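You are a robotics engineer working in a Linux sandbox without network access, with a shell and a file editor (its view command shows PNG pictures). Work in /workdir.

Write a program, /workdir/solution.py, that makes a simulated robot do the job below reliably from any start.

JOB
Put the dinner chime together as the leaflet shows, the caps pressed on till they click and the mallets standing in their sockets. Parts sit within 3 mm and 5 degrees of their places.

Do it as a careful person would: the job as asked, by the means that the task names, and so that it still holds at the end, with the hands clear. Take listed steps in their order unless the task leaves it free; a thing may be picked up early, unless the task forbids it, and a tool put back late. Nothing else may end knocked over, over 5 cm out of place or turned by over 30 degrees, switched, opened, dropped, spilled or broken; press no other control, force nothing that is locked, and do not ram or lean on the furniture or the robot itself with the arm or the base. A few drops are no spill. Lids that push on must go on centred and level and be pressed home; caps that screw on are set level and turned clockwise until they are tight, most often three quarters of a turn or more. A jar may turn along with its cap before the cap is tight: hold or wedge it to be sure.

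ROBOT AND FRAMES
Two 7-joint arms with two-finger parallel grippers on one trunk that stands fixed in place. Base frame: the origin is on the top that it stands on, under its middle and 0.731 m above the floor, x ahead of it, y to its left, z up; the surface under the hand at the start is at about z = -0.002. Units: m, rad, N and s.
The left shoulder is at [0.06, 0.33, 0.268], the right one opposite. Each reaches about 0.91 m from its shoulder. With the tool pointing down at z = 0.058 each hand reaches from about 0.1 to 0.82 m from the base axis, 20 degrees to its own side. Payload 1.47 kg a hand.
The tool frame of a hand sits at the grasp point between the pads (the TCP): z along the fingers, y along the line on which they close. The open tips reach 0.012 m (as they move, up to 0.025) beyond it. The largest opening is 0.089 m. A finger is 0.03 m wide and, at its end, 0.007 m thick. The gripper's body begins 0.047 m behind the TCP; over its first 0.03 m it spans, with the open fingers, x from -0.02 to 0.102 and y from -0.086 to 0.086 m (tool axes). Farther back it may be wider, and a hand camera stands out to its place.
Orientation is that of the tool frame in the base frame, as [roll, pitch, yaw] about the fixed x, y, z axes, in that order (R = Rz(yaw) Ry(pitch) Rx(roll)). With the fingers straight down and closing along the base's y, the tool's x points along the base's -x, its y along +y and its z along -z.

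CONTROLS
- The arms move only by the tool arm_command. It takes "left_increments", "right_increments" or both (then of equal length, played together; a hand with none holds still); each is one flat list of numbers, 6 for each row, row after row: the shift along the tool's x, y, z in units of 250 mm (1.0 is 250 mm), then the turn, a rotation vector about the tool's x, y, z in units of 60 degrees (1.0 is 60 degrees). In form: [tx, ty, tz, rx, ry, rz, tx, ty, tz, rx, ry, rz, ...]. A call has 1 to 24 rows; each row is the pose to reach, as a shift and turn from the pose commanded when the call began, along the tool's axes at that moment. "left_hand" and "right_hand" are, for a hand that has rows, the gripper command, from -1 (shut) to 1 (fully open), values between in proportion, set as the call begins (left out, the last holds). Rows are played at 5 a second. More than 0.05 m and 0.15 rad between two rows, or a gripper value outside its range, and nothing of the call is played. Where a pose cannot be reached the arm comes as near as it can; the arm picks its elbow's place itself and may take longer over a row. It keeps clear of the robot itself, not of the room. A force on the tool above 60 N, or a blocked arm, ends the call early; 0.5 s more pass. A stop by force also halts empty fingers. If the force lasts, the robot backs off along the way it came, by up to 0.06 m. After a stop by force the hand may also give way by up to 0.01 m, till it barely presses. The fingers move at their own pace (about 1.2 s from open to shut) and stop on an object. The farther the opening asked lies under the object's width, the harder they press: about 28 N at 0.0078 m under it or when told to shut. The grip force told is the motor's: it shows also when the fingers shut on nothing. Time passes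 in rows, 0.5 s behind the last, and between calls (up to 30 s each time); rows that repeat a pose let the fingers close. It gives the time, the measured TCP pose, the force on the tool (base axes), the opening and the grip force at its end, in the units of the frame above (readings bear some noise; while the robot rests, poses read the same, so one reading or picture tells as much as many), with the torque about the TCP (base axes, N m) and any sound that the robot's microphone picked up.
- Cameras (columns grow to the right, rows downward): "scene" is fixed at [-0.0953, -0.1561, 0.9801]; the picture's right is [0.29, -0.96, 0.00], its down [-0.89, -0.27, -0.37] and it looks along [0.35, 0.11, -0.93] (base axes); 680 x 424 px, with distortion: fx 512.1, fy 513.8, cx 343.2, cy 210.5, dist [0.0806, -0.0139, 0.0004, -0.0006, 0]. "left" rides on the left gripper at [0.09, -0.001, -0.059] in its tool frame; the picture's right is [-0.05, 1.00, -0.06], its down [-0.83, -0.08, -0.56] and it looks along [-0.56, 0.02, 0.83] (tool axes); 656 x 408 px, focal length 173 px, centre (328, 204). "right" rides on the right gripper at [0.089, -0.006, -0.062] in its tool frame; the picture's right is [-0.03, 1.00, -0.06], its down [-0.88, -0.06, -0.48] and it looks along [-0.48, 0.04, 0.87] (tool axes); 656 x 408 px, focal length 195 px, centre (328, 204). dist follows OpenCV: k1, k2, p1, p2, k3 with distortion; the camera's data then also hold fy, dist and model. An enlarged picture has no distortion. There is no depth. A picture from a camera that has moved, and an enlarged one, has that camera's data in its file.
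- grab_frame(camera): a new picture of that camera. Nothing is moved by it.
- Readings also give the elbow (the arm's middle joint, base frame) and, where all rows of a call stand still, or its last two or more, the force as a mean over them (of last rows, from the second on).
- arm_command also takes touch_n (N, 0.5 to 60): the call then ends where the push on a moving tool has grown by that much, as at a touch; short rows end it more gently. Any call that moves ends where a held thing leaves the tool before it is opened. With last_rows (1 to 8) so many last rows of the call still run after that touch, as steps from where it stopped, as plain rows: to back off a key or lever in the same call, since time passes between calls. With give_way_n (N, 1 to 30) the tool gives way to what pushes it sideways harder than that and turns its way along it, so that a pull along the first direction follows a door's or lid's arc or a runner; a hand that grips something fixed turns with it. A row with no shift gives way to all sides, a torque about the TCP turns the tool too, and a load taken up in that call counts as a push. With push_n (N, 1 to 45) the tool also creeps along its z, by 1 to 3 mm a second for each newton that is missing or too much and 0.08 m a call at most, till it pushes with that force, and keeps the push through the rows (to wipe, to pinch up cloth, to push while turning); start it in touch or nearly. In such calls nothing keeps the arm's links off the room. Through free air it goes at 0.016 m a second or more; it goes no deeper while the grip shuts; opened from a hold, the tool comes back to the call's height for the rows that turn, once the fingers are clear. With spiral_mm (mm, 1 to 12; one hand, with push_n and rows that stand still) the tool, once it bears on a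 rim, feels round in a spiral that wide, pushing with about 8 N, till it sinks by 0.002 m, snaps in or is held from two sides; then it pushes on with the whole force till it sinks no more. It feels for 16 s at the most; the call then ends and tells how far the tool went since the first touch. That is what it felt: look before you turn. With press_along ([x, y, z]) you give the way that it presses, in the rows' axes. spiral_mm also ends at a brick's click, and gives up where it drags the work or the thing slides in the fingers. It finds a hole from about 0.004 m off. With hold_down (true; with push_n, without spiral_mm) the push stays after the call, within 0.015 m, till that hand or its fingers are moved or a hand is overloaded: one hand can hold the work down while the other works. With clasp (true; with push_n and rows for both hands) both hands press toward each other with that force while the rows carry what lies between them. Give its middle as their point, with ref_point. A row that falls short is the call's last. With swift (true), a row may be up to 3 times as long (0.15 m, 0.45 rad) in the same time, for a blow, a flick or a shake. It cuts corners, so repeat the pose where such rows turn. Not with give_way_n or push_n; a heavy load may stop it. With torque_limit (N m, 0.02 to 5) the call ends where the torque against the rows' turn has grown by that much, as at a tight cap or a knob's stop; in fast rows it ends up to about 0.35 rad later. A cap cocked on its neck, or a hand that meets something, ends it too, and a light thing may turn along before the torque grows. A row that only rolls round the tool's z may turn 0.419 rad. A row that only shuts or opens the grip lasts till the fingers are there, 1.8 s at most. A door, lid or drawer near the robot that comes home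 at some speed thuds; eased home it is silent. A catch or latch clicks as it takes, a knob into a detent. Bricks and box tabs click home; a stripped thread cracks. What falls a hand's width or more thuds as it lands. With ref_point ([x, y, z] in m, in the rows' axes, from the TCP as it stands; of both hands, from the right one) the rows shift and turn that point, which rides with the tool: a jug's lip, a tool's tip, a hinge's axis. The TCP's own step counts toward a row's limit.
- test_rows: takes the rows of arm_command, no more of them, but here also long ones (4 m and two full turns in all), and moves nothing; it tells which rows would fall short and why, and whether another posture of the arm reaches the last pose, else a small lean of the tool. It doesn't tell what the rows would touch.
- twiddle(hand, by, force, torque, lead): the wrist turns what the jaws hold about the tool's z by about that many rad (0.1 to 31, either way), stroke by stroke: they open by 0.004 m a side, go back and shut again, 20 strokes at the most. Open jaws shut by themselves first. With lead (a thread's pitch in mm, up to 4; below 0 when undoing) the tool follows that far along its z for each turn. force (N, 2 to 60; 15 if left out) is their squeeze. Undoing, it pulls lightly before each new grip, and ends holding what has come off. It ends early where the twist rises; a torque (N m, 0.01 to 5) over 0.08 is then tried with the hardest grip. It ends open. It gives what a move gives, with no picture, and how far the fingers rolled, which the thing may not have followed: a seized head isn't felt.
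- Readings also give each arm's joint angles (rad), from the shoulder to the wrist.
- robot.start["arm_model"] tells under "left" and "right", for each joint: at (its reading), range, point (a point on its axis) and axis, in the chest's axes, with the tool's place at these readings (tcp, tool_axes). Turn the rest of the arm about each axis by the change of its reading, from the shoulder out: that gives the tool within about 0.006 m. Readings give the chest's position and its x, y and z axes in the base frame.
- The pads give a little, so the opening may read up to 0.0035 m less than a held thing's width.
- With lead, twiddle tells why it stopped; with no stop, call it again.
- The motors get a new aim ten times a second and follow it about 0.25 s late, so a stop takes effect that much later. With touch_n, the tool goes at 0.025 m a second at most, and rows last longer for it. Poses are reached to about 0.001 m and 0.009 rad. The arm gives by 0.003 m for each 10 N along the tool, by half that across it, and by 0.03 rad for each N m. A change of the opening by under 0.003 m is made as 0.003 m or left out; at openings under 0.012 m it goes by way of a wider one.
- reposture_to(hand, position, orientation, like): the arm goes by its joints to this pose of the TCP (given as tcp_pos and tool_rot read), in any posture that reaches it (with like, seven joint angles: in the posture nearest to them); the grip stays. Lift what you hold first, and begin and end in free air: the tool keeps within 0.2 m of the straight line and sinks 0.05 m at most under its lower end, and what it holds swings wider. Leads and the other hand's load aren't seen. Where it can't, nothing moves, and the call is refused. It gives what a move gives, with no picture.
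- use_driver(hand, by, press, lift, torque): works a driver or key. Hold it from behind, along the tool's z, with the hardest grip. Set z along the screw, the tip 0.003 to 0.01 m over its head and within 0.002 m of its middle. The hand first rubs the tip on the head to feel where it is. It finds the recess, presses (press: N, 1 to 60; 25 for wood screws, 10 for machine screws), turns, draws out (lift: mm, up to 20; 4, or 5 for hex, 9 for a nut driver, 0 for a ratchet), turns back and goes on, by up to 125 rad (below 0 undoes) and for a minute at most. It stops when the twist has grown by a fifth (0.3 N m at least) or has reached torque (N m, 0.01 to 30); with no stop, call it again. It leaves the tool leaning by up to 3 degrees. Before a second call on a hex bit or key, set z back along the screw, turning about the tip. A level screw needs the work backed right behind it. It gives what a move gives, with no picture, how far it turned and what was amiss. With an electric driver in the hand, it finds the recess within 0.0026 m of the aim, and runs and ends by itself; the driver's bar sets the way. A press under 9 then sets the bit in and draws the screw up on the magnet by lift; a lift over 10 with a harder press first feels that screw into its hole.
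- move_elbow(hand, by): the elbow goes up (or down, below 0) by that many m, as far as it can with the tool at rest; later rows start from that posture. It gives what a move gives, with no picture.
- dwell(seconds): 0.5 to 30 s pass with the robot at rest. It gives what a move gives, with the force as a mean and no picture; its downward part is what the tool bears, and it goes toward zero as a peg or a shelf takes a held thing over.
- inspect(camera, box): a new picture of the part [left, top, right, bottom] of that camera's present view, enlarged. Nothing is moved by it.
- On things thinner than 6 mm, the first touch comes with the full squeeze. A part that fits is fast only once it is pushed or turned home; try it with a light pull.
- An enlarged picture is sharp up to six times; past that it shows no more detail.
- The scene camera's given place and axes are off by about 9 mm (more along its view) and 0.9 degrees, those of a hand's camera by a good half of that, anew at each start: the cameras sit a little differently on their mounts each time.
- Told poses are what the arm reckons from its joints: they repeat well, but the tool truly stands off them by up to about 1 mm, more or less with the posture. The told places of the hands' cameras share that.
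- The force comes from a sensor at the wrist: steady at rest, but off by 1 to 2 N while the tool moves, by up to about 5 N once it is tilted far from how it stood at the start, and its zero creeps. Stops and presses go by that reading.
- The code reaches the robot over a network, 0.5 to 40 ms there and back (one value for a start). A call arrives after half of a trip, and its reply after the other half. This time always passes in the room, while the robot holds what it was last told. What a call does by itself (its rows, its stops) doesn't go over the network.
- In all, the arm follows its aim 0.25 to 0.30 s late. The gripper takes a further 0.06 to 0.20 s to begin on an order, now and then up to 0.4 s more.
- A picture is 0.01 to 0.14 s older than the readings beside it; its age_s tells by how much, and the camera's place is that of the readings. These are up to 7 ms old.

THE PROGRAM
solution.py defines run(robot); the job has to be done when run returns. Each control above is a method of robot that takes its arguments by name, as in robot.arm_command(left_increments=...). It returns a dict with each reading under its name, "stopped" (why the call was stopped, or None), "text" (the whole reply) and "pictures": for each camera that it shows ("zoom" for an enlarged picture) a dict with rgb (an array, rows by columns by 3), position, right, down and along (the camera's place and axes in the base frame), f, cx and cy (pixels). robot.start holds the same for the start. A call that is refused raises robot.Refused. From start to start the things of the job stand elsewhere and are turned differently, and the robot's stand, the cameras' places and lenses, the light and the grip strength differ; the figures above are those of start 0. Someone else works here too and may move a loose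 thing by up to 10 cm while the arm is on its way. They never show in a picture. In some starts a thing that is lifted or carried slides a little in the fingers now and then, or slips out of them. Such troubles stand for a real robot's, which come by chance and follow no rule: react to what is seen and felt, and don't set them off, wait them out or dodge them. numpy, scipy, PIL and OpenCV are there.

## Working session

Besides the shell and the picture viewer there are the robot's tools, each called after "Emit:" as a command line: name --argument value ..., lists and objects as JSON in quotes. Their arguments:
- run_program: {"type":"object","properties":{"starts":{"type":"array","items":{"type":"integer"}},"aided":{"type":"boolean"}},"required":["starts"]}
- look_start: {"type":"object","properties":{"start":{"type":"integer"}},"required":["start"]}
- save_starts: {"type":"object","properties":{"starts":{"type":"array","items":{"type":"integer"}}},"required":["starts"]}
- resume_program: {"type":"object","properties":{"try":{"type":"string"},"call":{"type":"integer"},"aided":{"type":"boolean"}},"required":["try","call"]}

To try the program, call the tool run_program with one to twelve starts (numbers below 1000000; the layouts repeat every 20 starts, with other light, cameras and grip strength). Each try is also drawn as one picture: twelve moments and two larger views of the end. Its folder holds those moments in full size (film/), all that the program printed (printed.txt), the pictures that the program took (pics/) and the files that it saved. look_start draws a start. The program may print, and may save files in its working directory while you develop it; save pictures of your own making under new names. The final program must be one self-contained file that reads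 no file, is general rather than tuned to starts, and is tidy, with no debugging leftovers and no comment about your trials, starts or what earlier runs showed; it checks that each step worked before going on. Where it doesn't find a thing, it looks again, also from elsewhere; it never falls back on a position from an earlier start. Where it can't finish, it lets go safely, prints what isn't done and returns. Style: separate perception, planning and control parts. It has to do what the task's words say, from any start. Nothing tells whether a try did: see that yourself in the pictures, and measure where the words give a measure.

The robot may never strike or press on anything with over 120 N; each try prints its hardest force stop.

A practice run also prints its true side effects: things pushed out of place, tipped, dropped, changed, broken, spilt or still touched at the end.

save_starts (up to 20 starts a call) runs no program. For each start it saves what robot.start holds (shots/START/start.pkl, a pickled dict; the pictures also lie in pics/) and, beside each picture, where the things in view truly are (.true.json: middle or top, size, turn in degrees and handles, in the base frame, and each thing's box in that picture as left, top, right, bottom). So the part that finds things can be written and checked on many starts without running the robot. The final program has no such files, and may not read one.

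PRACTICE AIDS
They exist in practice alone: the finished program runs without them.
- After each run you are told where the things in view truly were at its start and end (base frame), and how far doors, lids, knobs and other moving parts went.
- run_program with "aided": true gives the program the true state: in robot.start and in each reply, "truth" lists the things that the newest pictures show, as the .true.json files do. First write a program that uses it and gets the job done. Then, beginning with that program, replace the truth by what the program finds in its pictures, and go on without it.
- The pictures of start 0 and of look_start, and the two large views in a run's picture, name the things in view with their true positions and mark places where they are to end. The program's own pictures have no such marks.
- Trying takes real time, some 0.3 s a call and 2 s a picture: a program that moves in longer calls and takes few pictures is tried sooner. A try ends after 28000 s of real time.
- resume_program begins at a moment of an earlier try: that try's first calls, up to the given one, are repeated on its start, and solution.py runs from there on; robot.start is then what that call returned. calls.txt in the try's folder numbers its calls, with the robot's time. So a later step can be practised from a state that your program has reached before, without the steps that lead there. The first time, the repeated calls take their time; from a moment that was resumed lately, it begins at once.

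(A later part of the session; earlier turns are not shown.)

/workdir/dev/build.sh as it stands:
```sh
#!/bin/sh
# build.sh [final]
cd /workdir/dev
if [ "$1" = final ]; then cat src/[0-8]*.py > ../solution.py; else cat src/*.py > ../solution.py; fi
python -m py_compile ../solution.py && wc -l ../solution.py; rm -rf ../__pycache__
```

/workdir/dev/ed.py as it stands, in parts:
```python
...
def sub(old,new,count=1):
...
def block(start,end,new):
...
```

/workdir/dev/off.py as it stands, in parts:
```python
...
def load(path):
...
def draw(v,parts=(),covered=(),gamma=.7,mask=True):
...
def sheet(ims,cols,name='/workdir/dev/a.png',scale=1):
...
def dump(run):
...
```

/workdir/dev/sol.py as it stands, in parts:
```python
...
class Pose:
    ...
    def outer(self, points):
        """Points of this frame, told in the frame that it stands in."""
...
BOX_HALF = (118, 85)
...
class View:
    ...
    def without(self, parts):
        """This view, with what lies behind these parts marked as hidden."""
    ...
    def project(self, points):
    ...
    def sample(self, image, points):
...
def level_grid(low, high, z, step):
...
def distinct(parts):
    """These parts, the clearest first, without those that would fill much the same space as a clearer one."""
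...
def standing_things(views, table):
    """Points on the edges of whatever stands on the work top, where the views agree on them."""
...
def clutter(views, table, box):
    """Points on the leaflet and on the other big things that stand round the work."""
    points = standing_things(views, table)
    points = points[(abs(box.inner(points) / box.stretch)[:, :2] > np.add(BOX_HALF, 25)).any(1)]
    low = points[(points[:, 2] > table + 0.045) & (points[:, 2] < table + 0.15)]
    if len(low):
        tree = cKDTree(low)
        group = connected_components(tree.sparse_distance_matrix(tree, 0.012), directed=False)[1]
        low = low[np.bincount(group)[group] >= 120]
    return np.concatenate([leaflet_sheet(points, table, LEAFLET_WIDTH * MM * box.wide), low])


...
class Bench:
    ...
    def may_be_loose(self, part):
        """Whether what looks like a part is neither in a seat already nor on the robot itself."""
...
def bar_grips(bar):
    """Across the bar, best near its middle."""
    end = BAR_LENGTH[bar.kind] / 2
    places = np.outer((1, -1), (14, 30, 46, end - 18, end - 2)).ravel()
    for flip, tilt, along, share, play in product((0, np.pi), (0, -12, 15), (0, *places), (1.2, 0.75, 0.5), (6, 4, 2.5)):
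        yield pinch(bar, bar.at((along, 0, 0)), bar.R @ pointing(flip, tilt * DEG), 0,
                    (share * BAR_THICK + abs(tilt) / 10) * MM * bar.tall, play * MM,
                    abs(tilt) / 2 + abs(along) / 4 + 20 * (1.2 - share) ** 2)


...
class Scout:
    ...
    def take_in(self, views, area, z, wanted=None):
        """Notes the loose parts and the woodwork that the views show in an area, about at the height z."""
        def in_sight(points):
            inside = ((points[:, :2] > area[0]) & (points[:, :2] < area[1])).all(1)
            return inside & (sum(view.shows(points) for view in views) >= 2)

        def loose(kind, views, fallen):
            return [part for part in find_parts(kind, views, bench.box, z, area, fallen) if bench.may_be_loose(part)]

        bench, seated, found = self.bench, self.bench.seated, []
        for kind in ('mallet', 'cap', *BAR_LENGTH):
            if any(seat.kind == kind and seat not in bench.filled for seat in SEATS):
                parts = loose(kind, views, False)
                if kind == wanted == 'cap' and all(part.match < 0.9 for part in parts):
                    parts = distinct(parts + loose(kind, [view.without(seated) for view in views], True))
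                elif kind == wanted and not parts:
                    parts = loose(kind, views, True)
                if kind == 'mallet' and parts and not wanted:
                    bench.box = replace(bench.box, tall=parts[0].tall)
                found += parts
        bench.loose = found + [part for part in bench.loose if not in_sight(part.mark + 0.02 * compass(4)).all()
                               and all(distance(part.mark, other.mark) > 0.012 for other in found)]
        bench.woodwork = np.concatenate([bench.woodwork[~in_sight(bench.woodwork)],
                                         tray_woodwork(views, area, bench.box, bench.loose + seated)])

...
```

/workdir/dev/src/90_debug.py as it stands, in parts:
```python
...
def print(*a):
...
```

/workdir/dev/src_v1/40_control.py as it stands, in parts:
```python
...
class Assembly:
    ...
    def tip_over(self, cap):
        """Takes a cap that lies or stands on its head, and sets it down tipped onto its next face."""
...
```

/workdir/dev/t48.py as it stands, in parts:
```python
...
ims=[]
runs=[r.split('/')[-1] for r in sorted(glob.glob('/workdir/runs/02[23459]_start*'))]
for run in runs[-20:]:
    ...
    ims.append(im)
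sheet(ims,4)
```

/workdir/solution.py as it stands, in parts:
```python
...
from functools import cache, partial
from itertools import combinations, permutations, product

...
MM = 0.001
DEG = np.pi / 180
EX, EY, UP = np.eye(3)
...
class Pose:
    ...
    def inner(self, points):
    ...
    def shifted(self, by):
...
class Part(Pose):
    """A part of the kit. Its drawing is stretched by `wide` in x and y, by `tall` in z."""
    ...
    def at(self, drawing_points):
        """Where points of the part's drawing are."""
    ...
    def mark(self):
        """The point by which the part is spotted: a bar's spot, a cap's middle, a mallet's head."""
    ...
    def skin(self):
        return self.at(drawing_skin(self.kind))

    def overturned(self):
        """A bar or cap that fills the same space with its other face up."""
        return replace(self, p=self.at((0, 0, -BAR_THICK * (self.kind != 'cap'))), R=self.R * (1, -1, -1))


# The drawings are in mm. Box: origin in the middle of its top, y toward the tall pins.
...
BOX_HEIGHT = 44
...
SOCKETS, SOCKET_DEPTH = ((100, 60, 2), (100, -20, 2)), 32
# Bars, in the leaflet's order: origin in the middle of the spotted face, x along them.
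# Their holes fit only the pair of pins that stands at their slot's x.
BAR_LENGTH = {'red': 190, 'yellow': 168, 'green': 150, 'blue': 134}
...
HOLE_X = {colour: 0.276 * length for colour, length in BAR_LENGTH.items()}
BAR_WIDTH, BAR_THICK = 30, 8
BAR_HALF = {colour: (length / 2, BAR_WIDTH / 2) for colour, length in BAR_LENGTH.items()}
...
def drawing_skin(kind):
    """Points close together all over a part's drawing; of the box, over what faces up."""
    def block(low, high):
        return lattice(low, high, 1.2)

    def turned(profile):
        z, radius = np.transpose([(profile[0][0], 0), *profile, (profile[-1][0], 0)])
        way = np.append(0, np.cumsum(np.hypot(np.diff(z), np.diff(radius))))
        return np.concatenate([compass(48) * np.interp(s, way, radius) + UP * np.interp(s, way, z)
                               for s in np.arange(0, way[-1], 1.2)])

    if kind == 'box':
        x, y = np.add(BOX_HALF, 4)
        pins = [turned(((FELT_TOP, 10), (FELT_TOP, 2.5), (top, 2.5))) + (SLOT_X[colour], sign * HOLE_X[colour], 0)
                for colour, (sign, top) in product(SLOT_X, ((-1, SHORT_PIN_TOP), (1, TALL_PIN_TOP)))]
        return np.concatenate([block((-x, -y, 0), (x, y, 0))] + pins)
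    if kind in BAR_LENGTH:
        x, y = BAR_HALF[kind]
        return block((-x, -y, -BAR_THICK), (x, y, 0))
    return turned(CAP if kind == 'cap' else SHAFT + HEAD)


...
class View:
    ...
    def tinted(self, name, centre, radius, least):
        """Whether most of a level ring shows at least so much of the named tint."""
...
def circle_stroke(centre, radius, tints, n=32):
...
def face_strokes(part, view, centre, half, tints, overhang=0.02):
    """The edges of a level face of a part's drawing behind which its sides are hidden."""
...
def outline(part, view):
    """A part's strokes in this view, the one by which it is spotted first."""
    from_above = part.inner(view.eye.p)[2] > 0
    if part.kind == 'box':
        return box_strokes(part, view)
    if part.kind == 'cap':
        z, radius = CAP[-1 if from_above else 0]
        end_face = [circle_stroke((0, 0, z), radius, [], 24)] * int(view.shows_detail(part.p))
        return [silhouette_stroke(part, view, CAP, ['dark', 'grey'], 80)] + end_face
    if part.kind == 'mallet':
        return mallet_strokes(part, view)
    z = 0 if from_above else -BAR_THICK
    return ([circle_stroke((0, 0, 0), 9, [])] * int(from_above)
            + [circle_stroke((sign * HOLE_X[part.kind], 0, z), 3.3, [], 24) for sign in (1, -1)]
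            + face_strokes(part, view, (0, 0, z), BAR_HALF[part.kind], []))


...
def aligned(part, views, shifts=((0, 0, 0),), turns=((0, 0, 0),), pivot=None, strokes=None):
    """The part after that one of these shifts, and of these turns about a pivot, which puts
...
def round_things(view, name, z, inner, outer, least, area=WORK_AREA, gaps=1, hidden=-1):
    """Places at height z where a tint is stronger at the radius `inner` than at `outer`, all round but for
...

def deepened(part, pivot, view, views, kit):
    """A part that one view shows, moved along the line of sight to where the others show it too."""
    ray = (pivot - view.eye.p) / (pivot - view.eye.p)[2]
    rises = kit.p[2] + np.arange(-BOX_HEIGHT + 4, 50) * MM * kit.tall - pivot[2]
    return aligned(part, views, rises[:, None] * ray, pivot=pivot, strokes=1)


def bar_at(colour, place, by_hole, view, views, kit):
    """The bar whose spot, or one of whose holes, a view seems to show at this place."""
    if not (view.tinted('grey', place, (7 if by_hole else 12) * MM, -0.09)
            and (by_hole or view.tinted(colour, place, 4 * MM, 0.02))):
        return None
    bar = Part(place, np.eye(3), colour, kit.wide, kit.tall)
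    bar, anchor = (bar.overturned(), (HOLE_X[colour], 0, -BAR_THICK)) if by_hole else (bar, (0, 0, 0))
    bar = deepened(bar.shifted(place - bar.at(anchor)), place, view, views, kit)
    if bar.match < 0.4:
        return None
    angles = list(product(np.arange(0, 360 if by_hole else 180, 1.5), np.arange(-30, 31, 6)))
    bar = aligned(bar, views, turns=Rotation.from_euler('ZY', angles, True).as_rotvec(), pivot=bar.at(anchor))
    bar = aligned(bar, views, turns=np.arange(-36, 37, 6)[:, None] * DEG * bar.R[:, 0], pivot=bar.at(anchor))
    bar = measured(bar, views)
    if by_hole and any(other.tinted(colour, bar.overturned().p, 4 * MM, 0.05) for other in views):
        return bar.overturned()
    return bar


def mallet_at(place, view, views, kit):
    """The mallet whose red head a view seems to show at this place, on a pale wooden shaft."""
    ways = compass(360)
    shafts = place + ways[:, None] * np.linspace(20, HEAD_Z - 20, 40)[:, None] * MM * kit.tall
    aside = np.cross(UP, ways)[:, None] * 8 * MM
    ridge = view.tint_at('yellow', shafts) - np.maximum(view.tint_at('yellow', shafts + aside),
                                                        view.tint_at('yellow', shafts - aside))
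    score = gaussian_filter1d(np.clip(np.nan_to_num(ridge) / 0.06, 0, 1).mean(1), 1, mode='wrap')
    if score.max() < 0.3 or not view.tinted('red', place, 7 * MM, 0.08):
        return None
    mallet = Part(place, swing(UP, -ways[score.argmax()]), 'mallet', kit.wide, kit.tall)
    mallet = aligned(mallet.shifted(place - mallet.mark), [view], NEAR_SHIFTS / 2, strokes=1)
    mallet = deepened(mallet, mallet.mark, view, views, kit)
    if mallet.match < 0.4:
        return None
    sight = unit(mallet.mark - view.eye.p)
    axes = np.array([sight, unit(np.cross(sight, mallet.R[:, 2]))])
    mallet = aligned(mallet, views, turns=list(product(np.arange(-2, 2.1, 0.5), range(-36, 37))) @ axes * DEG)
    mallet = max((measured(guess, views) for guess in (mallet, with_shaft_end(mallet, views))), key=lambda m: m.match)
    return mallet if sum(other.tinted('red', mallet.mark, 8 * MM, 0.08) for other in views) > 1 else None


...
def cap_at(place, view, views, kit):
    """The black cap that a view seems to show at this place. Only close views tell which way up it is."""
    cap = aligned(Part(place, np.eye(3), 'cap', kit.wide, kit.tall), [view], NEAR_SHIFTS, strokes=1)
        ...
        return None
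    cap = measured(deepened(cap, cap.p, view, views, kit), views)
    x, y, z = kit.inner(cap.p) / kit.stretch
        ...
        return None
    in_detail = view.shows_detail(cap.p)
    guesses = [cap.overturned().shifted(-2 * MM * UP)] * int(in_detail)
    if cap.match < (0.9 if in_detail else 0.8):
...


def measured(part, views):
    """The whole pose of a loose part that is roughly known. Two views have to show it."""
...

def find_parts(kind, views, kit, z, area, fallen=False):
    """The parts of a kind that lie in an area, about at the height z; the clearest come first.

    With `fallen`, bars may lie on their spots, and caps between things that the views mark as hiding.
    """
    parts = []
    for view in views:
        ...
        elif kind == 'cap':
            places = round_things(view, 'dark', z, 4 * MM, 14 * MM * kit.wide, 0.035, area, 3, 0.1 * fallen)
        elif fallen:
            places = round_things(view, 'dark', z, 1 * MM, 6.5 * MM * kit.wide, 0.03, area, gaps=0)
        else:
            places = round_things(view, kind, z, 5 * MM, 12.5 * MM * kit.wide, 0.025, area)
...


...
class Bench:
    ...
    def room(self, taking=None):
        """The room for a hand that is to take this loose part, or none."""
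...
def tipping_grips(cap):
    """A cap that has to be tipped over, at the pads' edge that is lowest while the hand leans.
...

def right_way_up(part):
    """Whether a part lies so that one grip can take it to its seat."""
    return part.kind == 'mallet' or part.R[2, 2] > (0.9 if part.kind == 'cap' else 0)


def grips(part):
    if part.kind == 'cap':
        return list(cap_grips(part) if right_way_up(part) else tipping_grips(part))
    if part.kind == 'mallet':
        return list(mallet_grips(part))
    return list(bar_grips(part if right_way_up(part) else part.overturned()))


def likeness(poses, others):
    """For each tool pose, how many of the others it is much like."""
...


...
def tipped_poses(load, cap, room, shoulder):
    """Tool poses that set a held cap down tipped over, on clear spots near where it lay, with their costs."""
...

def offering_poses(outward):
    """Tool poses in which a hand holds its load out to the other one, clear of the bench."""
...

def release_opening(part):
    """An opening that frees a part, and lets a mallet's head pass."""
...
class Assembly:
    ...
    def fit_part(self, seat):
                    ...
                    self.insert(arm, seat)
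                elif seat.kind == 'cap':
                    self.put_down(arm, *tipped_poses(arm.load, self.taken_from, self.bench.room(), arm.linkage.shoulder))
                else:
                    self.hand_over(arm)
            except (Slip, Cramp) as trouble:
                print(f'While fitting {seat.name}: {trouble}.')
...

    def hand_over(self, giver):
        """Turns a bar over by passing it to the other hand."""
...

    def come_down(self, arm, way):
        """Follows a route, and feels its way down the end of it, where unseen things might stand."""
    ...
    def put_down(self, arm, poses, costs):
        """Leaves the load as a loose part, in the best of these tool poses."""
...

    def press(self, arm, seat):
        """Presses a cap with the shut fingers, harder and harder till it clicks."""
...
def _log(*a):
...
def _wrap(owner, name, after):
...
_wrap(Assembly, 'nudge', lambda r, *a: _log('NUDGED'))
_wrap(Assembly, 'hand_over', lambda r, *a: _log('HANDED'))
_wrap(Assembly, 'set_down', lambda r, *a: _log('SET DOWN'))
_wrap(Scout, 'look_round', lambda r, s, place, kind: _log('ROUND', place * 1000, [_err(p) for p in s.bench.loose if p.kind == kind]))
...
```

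View /workdir/dev/a.png

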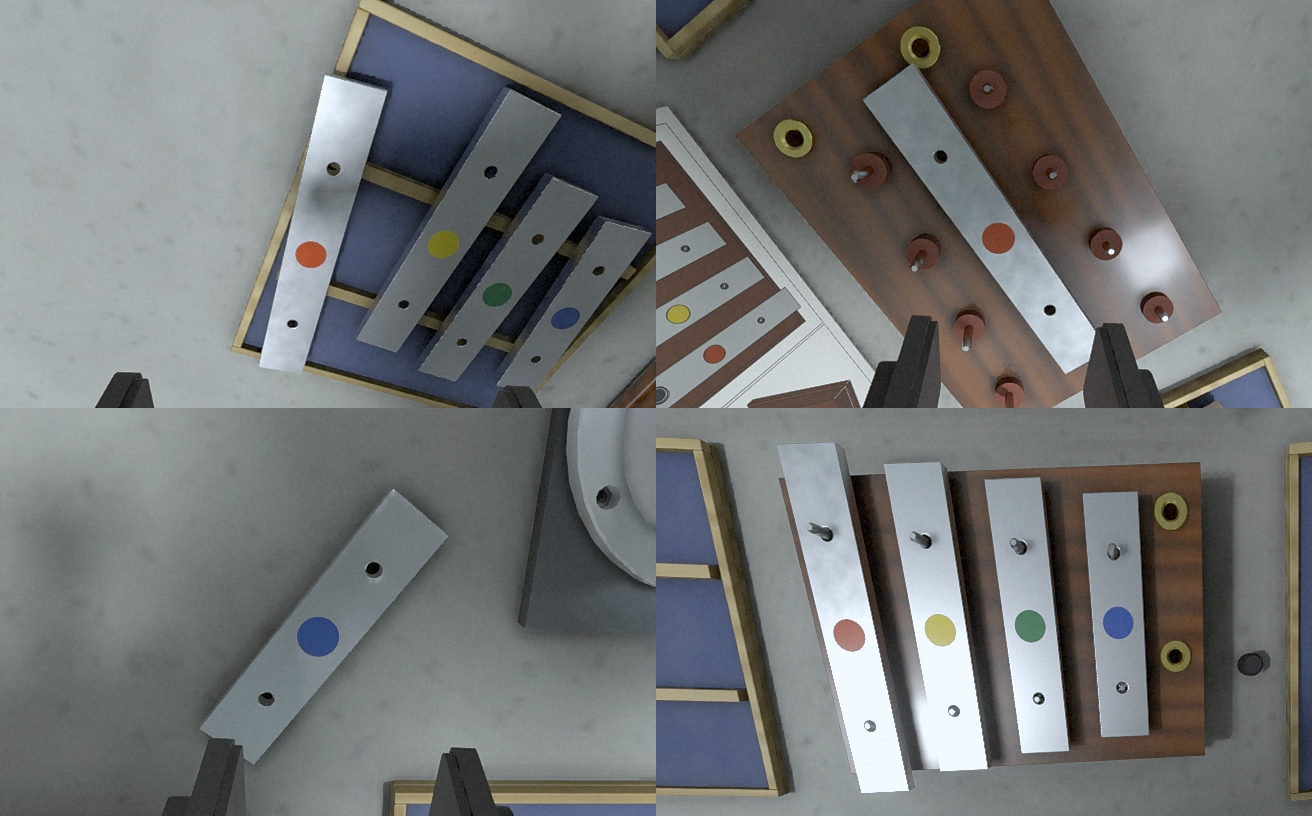

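```bash
cd /workdir/dev; cp -r src src_v3; cat > e46.py <<'E'
from ed import *
sub('''    def overturned(self):
        """A bar or cap that fills the same space with its other face up."""
        return replace(self, p=self.at((0, 0, -BAR_THICK * (self.kind != 'cap'))), R=self.R * (1, -1, -1))

''','')
sub('''        return self.at(drawing_skin(self.kind))


''','''        return self.at(drawing_skin(self.kind))


''')
sub("origin in the middle of the spotted face, x along them.","origin in the middle of the spot that faces up, x along them.")
sub('''    from_above = part.inner(view.eye.p)[2] > 0
    if part.kind == 'box':''','''    if part.kind == 'box':''')
sub("CAP[-1 if from_above else 0]","CAP[-1 if part.inner(view.eye.p)[2] > 0 else 0]")
sub('''    z = 0 if from_above else -BAR_THICK
    return ([circle_stroke((0, 0, 0), 9, [])] * int(from_above)
            + [circle_stroke((sign * HOLE_X[part.kind], 0, z), 3.3, [], 24) for sign in (1, -1)]
            + face_strokes(part, view, (0, 0, z), BAR_HALF[part.kind], []))
''','''    return ([circle_stroke((0, 0, 0), 9, [])]
            + [circle_stroke((sign * HOLE_X[part.kind], 0, 0), 3.3, [], 24) for sign in (1, -1)]
            + face_strokes(part, view, (0, 0, 0), BAR_HALF[part.kind], []))
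''')
block('def bar_at(','def mallet_at(','''def bar_at(colour, place, view, views, kit):
    """The bar whose spot a view seems to show at this place."""
    if not (view.tinted('grey', place, 12 * MM, -0.09) and view.tinted(colour, place, 4 * MM, 0.02)):
        return None
    bar = deepened(Part(place, np.eye(3), colour, kit.wide, kit.tall), view, views, kit)
    if bar.match < 0.4:
        return None
    angles = list(product(np.arange(0, 180, 1.5), np.arange(-30, 31, 6)))
    bar = aligned(bar, views, turns=Rotation.from_euler('ZY', angles, True).as_rotvec())
    return measured(aligned(bar, views, turns=np.arange(-36, 37, 6)[:, None] * DEG * bar.R[:, 0]), views)


''')
block('def deepened(','def bar_at(','''def deepened(part, view, views, kit):
    """A part that one view shows, moved along the line of sight to where the others show it too."""
    ray = (part.mark - view.eye.p) / (part.mark - view.eye.p)[2]
    rises = kit.p[2] + np.arange(-BOX_HEIGHT + 4, 50) * MM * kit.tall - part.mark[2]
    return aligned(part, views, rises[:, None] * ray, strokes=1)


''')
sub("deepened(mallet, mallet.mark, view","deepened(mallet, view")
sub("deepened(cap, cap.p, view","deepened(cap, view")
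sub("guesses = [cap.overturned().shifted(-2 * MM * UP)] * int(in_detail)","guesses = [replace(cap, R=cap.R * (1, -1, -1)).shifted(-2 * MM * UP)] * int(in_detail)")
sub("def find_parts(kind, views, kit, z, area, fallen=False):","def find_parts(kind, views, kit, z, area, in_gaps=False):")
sub("With `fallen`, bars may lie on their spots, and caps between things that the views mark as hiding.","With `in_gaps`, caps may lie between things that the views mark as hiding.")
sub("3, 0.1 * fallen)","3, 0.1 * in_gaps)")
sub('''        elif fallen:
            places = round_things(view, 'dark', z, 1 * MM, 6.5 * MM * kit.wide, 0.03, area, gaps=0)
''','')
sub('''            if kind in BAR_LENGTH:
                part = bar_at(kind, place, fallen, view, views, kit)
            else:
                part = (cap_at if kind == 'cap' else mallet_at)(place, view, views, kit)
            if part and part.match > (0.75 if fallen else 0.78):''','''            part = {'cap': cap_at, 'mallet': mallet_at}.get(kind, partial(bar_at, kind))(place, view, views, kit)
            if part and part.match > (0.75 if in_gaps else 0.78):''')
block('def right_way_up(','def likeness(','''def right_way_up(part):
    """Whether a part lies so that one grip can take it to its seat."""
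    return part.kind != 'cap' or part.R[2, 2] > 0.9


def grips(part):
    if not right_way_up(part):
        return list(tipping_grips(part))
    return list({'cap': cap_grips, 'mallet': mallet_grips}.get(part.kind, bar_grips)(part))


''')
block('def offering_poses(','def release_opening(','')
block('    def hand_over(','    def come_down(','')
sub('''                elif seat.kind == 'cap':
                    self.put_down(arm, *tipped_poses(arm.load, self.taken_from, self.bench.room(), arm.linkage.shoulder))
                else:
                    self.hand_over(arm)
''','''                else:
                    self.tip_over(arm)
''')
sub('''    def press(self, arm, seat):''','''    def tip_over(self, arm):
        """Puts the held cap down on a clear spot, turned toward the right way up."""
        self.put_down(arm, *tipped_poses(arm.load, self.taken_from, self.bench.room(), arm.linkage.shoulder))

    def press(self, arm, seat):''')
sub("_wrap(Assembly, 'hand_over', lambda r, *a: _log('HANDED'))\n","")
sub("from itertools import combinations, permutations, product","from itertools import permutations, product")
E
python e46.py; ./build.sh; python -m pyflakes ../solution.py 2>&1 | head; grep -n "overturned\|fallen\|by_hole" src/*.py; awk 'length>120{print FILENAME": "FNR": "length}' src/[0-8]*.py; sed -i "s#02\[23459\]_start\*#03[02]_start*#" t48.py; sed -i 's/sheet(ims,4)/sheet(ims,2,scale=2)/' t48.py; python t48.py
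```

```text
2136 ../solution.py
python3.13: No module named pyflakes
src/40_control.py:299:        def loose(kind, views, fallen):
src/40_control.py:300:            return [part for part in find_parts(kind, views, bench.box, z, area, fallen) if bench.may_be_loose(part)]
src/30_planning.py: 249: 121
```

View /workdir/dev/a.png

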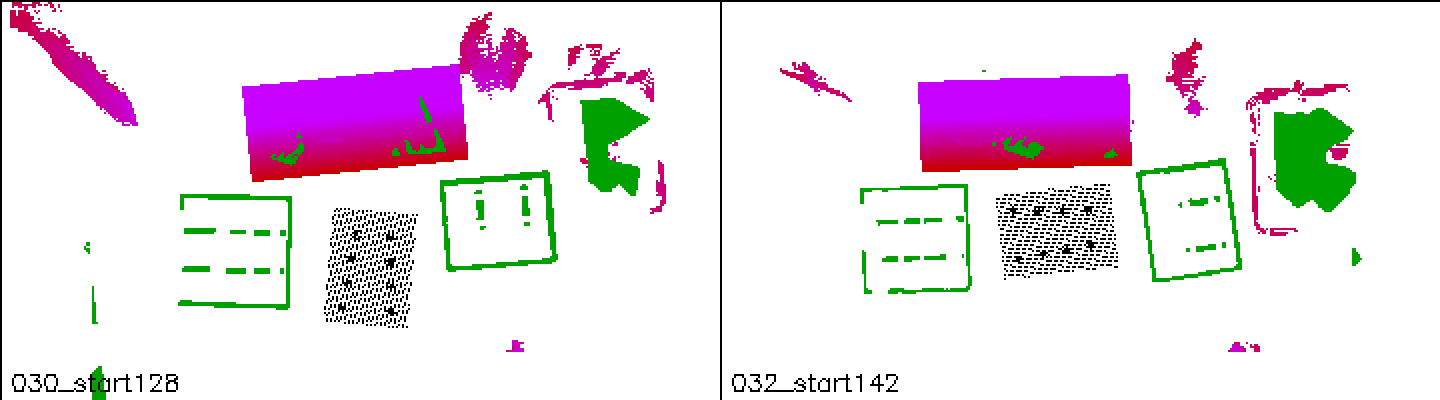

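```bash
cd /workdir/dev; cat > t54.py <<'E'
from off import *
d,cams,V=dump('030_start128')
ks=[k for k,e in enumerate(d['views']) if e['side']=='right' and abs(e['f']-cams['right'].f)<1]
print(ks)
ims=[]
for k in ks[-6:]:
    v=V[k]; im=draw(v,mask=False)
    P=d['clutter']; P=P[P[:,1]<-0.3]
    for q in v.project(P[v.eye.inner(P)[:,2]>0.02]).round().astype(int):
        cv2.circle(im,tuple(q),0,(0,0,255))
    ims.append(im)
sheet(ims,2)
E
python t54.py
```

```text
[1, 14, 16, 24, 26, 28, 29, 30]
```

View /workdir/dev/a.png

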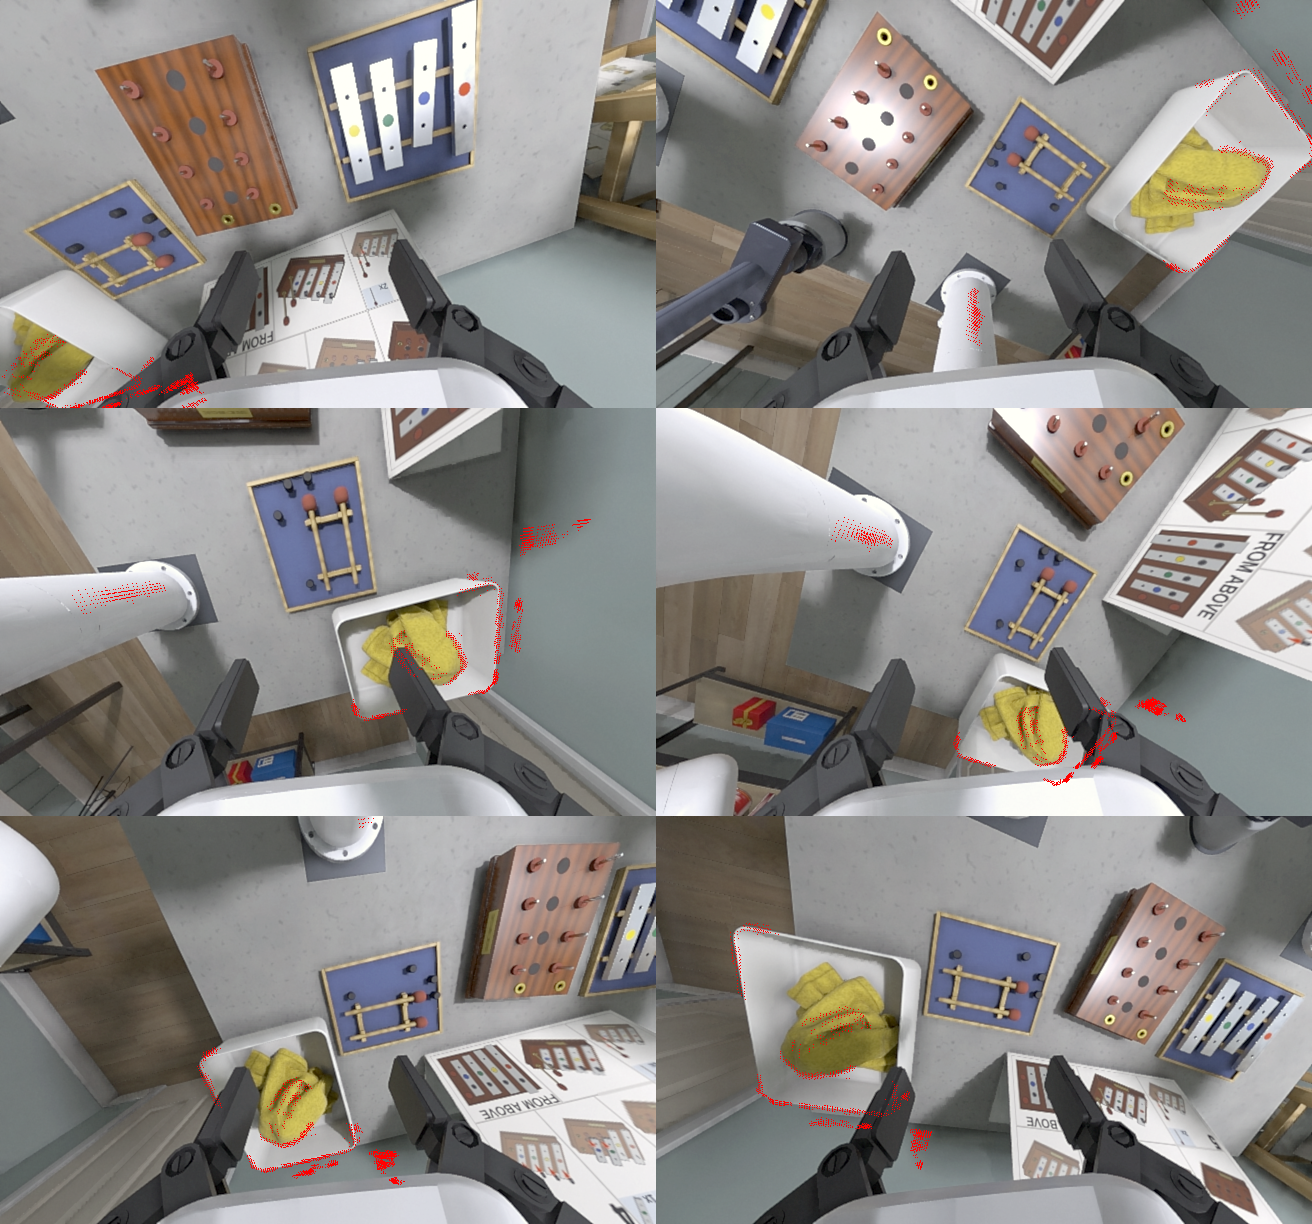

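```bash
cd /workdir/dev; cat > t55.py <<'E'
from off import *
import sys
def agree(views,z,area=((0.1,-0.75),(0.8,0.0)),lim=3.5,soft=0.012):
    step=4*MM
    shades = [cv2.GaussianBlur(np.log(view.image.mean(2) + 15), (0, 0), view.f / 300) for view in views]
    mean=lambda im: cv2.blur(im,(7,7))
    grid = level_grid(*area, z, step)
    total, squares, count = 0, 0, 0
    for view, shade in zip(views, shades):
        flat, seen = view.sample(shade, grid)
        drop = view.eye.p[2] - z
        seen &= np.linalg.norm(grid[..., :2] - view.eye.p[:2], axis=-1) < lim * drop
        seen = cv2.erode(seen.astype(np.uint8), np.ones((7, 7)))
        slope = np.dstack([cv2.Sobel(flat, cv2.CV_32F, *d) for d in ((1, 0), (0, 1))]) / 8
        slope *= (seen / np.sqrt(mean((slope ** 2).sum(2)) + soft ** 2))[..., None]
        total, squares, count = total + slope, squares + (slope ** 2).sum(2), count + seen.astype(np.float32)
    shared = ((total ** 2).sum(2) - squares) / np.maximum(count * (count - 1), 12)
    return np.where(shared>0.3,mean(shared),0),count
ims=[]
for run in ('030_start128','032_start142'):
    d,cams,V=dump(run)
    ks=[k for k,e in enumerate(d['views']) if abs(e['f']-cams[e['side']].f)<1 and 2<k<40]
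    views=[V[k] for k in ks]; box=V[38].box; table=box.at((0,0,-44))[2]
    P=standing_things(views,table); P=P[(P[:,1]<-0.3)&(P[:,2]<table+0.15)]
    print(ks,np.unique(((P[:,2]-table)*1000).round(),return_counts=True))
    for z in (0.06,0.072,0.084,0.096):
        a,c=agree(views,table+z)
        im=cv2.applyColorMap((np.clip(a/0.6,0,1)*255).astype(np.uint8),cv2.COLORMAP_JET); ims.append(im)
    im=ims[-1]*0
    for p in P: im[int((p[1]+.75)/.004+.5),int((p[0]-.1)/.004+.5)]=255
    ims.append(im)
sheet(ims,5,scale=1.5)
E
python t55.py
```

```text
[4, 6, 14, 16, 24, 26, 28, 29, 30, 32, 34, 36, 37, 38] (array([ 36.,  42.,  48.,  54.,  60.,  66.,  72.,  78.,  84.,  90.,  96., 102., 108., 114., 120., 126., 132., 138., 144.]), array([ 89,  69,  89, 113, 151, 143, 198, 488, 234, 107, 102,  71,  39,  27,  24,  30,  24,   7,  11]))
[4, 6, 14, 16, 24, 26, 28, 29, 30, 32, 34, 36, 37, 38] (array([ 36.,  42.,  48.,  54.,  60.,  66.,  72.,  78.,  84.,  90.,  96., 102., 108., 114., 120., 126., 132., 138., 144.]), array([ 89,  65,  29,  91, 120, 231, 416,  95,  79,  59,  60,  61,  34,  18,  16,  18,  15,  15,  15]))
```

View /workdir/dev/a.png

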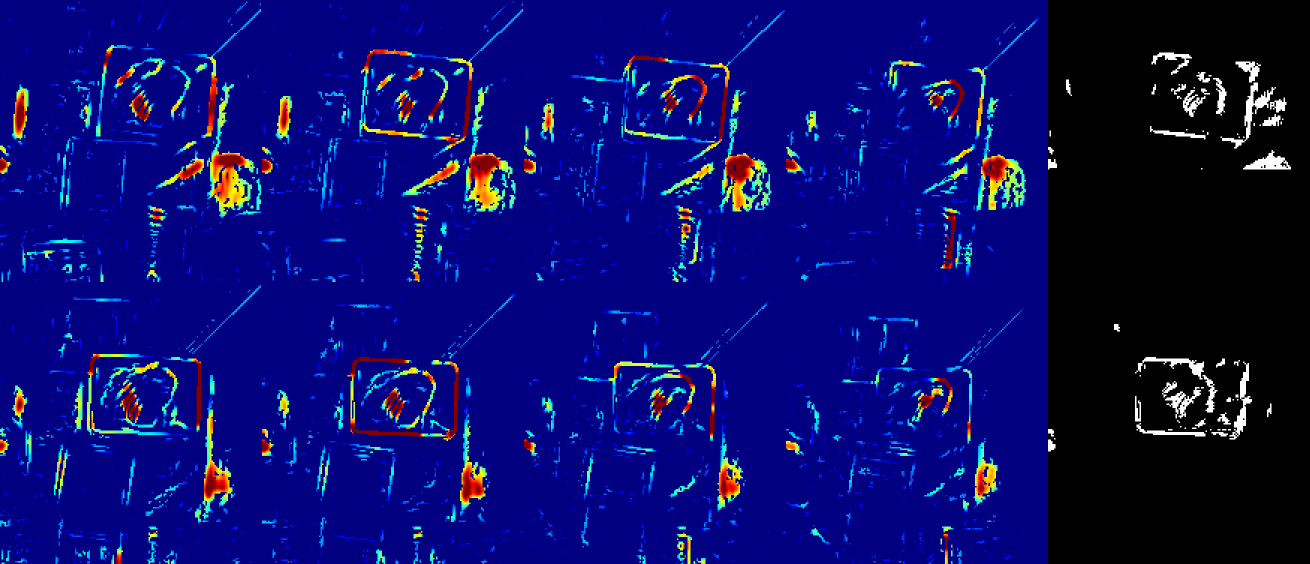

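```bash
cd /workdir/dev; cat > t56.py <<'E'
from off import *
import os
runs=[r.split('/')[-1] for r in sorted(glob.glob('/workdir/runs/02[23459]_start*'))][-22:]+['030_start128','032_start142']
out={}
for run in runs:
    d,cams,V=dump(run)
    ks=[k for k,e in enumerate(d['views']) if abs(e['f']-cams[e['side']].f)<1 and 2<k<40]
    views=[V[k] for k in ks]; box=V[ks[-1]].box; table=box.at((0,0,-44))[2]
    out[run]=(standing_things(views,table),table,vars(box),d['wood'])
pickle.dump(out,open('stand.pkl','wb'))
E
time python t56.py
cat > t57.py <<'E'
from off import *
S=pickle.load(open('stand.pkl','rb')); ims=[]
for run,(points,table,box,wood) in S.items():
    box=Part(**box)
    points = points[(abs(box.inner(points) / box.stretch)[:, :2] > np.add(BOX_HALF, 25)).any(1)]
    low = points[(points[:, 2] > table + 0.045) & (points[:, 2] < table + 0.15)]
    tree = cKDTree(low)
    def size(link):
        g=connected_components(tree.sparse_distance_matrix(tree, link), directed=False)[1]; return np.bincount(g)[g]
    a=size(0.012)>=120; b=(size(0.035)>=120)&(size(0.012)>=25); c=size(0.012)>=50
    im=np.full((200,360,3),255,np.uint8)
    def px(p): return np.column_stack([180-p[:,1]*250,200-p[:,0]*250]).astype(int)
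    for q in px(wood): cv2.circle(im,tuple(q),0,(170,230,170))
    for m,col in ((a|True,(200,200,200)),(c,(0,180,255)),(b,(0,0,255)),(a,(0,0,0))):
        for q in px(low[m]): cv2.circle(im,tuple(q),0,col)
    cv2.putText(im,run,(5,195),0,.4,(0,0,0)); im[0]=0; im[:,0]=0
    ims.append(im)
sheet(ims,4)
E
python t57.py
```

```text
real	1m37.873s
user	1m35.168s
sys	0m1.645s
```

View /workdir/dev/a.png

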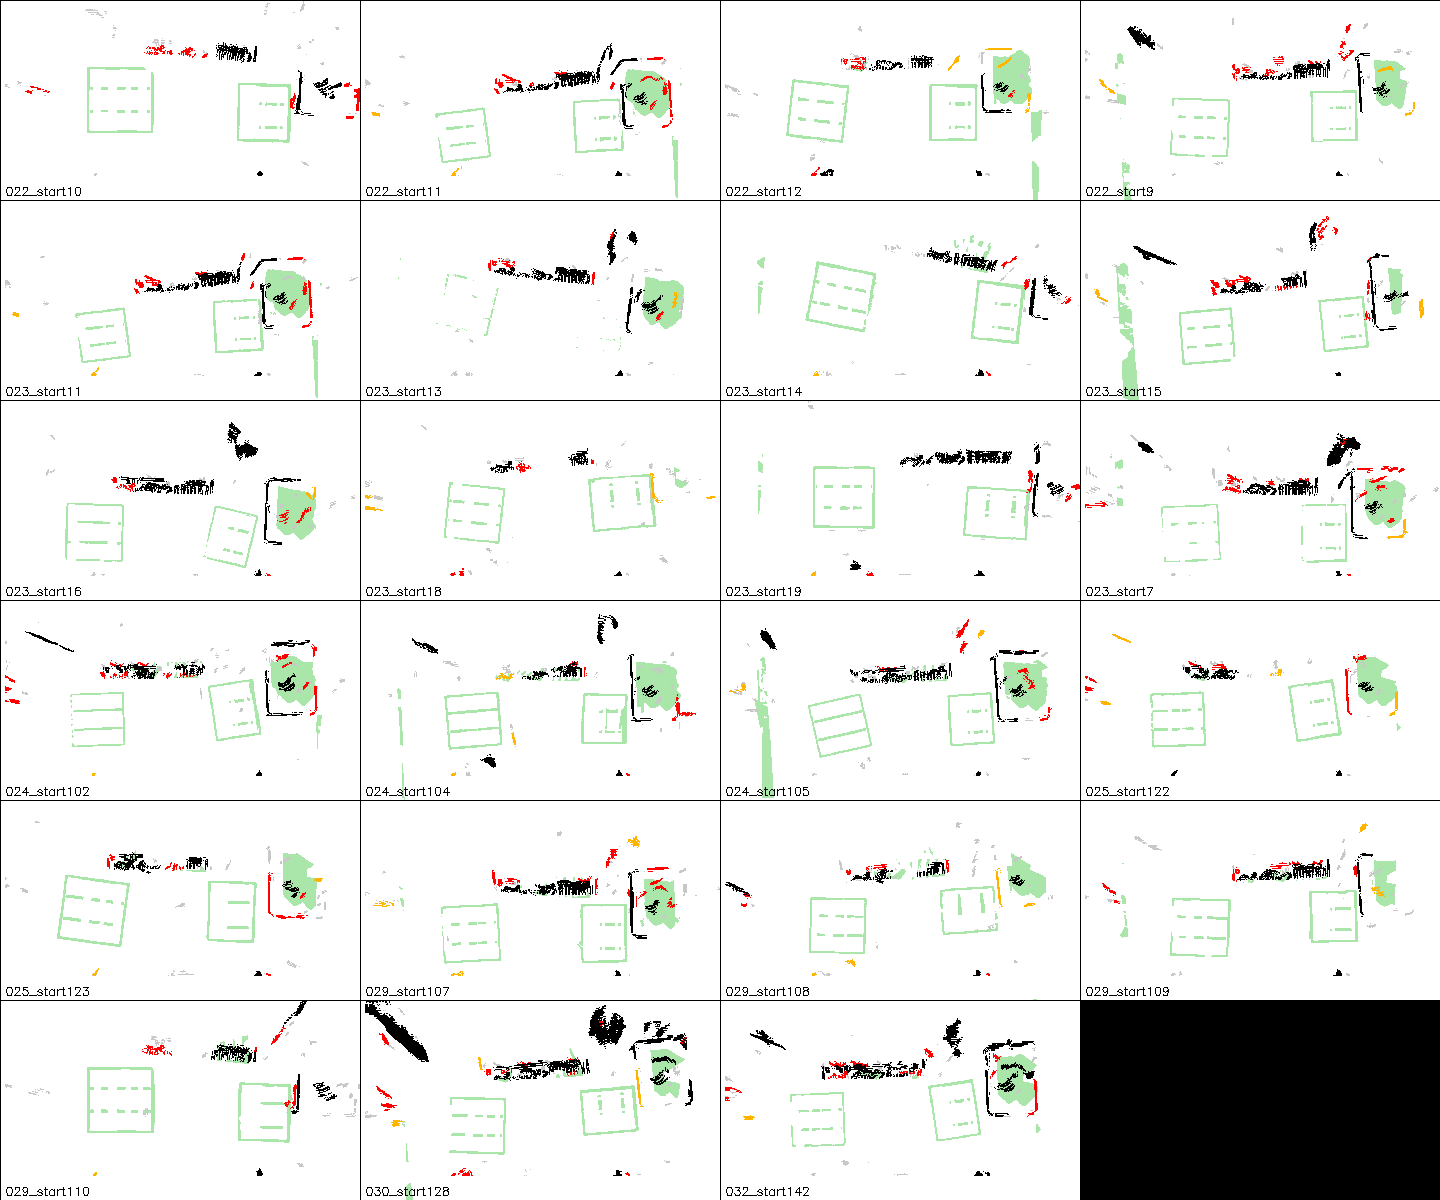

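```bash
cd /workdir/dev; cat > e47.py <<'E'
from ed import *
sub("np.bincount(group)[group] >= 120","np.bincount(group)[group] >= 50")
sub('''        def loose(kind, views, fallen):
            return [part for part in find_parts(kind, views, bench.box, z, area, fallen) if bench.may_be_loose(part)]
''','''        def loose(kind, views, in_gaps=False):
            return [part for part in find_parts(kind, views, bench.box, z, area, in_gaps) if bench.may_be_loose(part)]
''')
sub('''                parts = loose(kind, views, False)
                if kind == wanted == 'cap' and all(part.match < 0.9 for part in parts):
                    parts = distinct(parts + loose(kind, [view.without(seated) for view in views], True))
                elif kind == wanted and not parts:
                    parts = loose(kind, views, True)
''','''                parts = loose(kind, views)
                if kind == wanted == 'cap' and all(part.match < 0.9 for part in parts):
                    parts = distinct(parts + loose(kind, [view.without(seated) for view in views], in_gaps=True))
''')
sub('''    places = np.outer((1, -1), (14, 30, 46, end - 18, end - 2)).ravel()
    for flip, tilt, along, share, play in product((0, np.pi), (0, -12, 15), (0, *places), (1.2, 0.75, 0.5), (6, 4, 2.5)):''','''    places = (0, *np.outer((1, -1), (14, 30, 46, end - 18, end - 2)).ravel())
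    for flip, tilt, along, share, play in product((0, np.pi), (0, -12, 15), places, (1.2, 0.75, 0.5), (6, 4, 2.5)):''')
E
python e47.py; ./build.sh
```

```text
2134 ../solution.py
```

Emit:
run_program --starts '[148]'

```text
start 148: the program ran to its end; ended at 854 s after 562 calls; force stops 0; side effects: none; picture: runs/034_start148/film.png
truly, at the start (base frame, m): chime box middle [0.265, -0.021, 0.033], turned -5.0 degrees; red spot tone bar middle [0.29, 0.335, 0.016], turned -90.0 degrees; yellow spot tone bar middle [0.295, 0.175, 0.016], turned -92.0 degrees; green spot tone bar middle [0.297, 0.226, 0.016], turned 88.0 degrees; blue spot tone bar middle [0.284, 0.279, 0.016], turned 83.0 degrees; chime mallet middle [0.357, -0.282, 0.019], turned 5.0 degrees; chime mallet middle [0.409, -0.278, 0.019], turned 5.0 degrees; bar cap middle [0.323, -0.188, 0.013], turned -174.0 degrees; bar cap middle [0.355, -0.181, 0.013], turned -22.0 degrees; bar cap middle [0.332, -0.343, 0.013], turned -119.0 degrees; bar cap middle [0.299, -0.228, 0.013], turned 77.0 degrees; leaflet middle [0.561, 0.02, 0.13], turned -85.0 degrees; mallet tray middle [0.357, -0.276, 0.01], turned 5.0 degrees; bar tray middle [0.297, 0.251, 0.006], turned -92.0 degrees; yellow t-shirt middle [0.515, -0.492, 0.033], its own corners (two of the hem, then the upper outer ends) [[0.502, -0.419, 0.005], [0.517, -0.485, 0.005], [0.428, -0.548, 0.005], [0.581, -0.433, 0.005]], the middle of its top edge [0.502, -0.573, 0.008], 21% lying open; clothes basket middle [0.506, -0.49, 0.039], turned -174.0 degrees
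truly, at the end (base frame, m): chime box middle [0.266, -0.021, 0.033], turned -5.0 degrees; red spot tone bar middle [0.182, -0.013, 0.051], turned 175.0 degrees; yellow spot tone bar middle [0.23, -0.018, 0.051], turned -5.0 degrees; green spot tone bar middle [0.279, -0.022, 0.051], turned 175.0 degrees; blue spot tone bar middle [0.328, -0.027, 0.051], turned -5.0 degrees; chime mallet middle [0.358, -0.048, 0.089], turned 0.0 degrees; chime mallet middle [0.365, 0.029, 0.089], turned 18.0 degrees; bar cap middle [0.234, 0.026, 0.064], turned -129.0 degrees; bar cap middle [0.282, 0.017, 0.064], turned 3.0 degrees; bar cap middle [0.331, 0.008, 0.064], turned -96.0 degrees; bar cap middle [0.185, 0.036, 0.064], turned 41.0 degrees; mallet tray middle [0.357, -0.276, 0.01], turned 5.0 degrees; bar tray middle [0.297, 0.251, 0.006], turned -92.0 degrees; yellow t-shirt middle [0.515, -0.492, 0.033], its own corners (two of the hem, then the upper outer ends) [[0.502, -0.419, 0.005], [0.517, -0.485, 0.005], [0.428, -0.548, 0.005], [0.581, -0.433, 0.005]], the middle of its top edge [0.502, -0.573, 0.008], 21% lying open; clothes basket middle [0.506, -0.49, 0.039], turned -174.0 degrees
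While fitting the first mallet: it does not go down.
The chime is put together.
clock 854 calls 562 views 137 cpu 57
```

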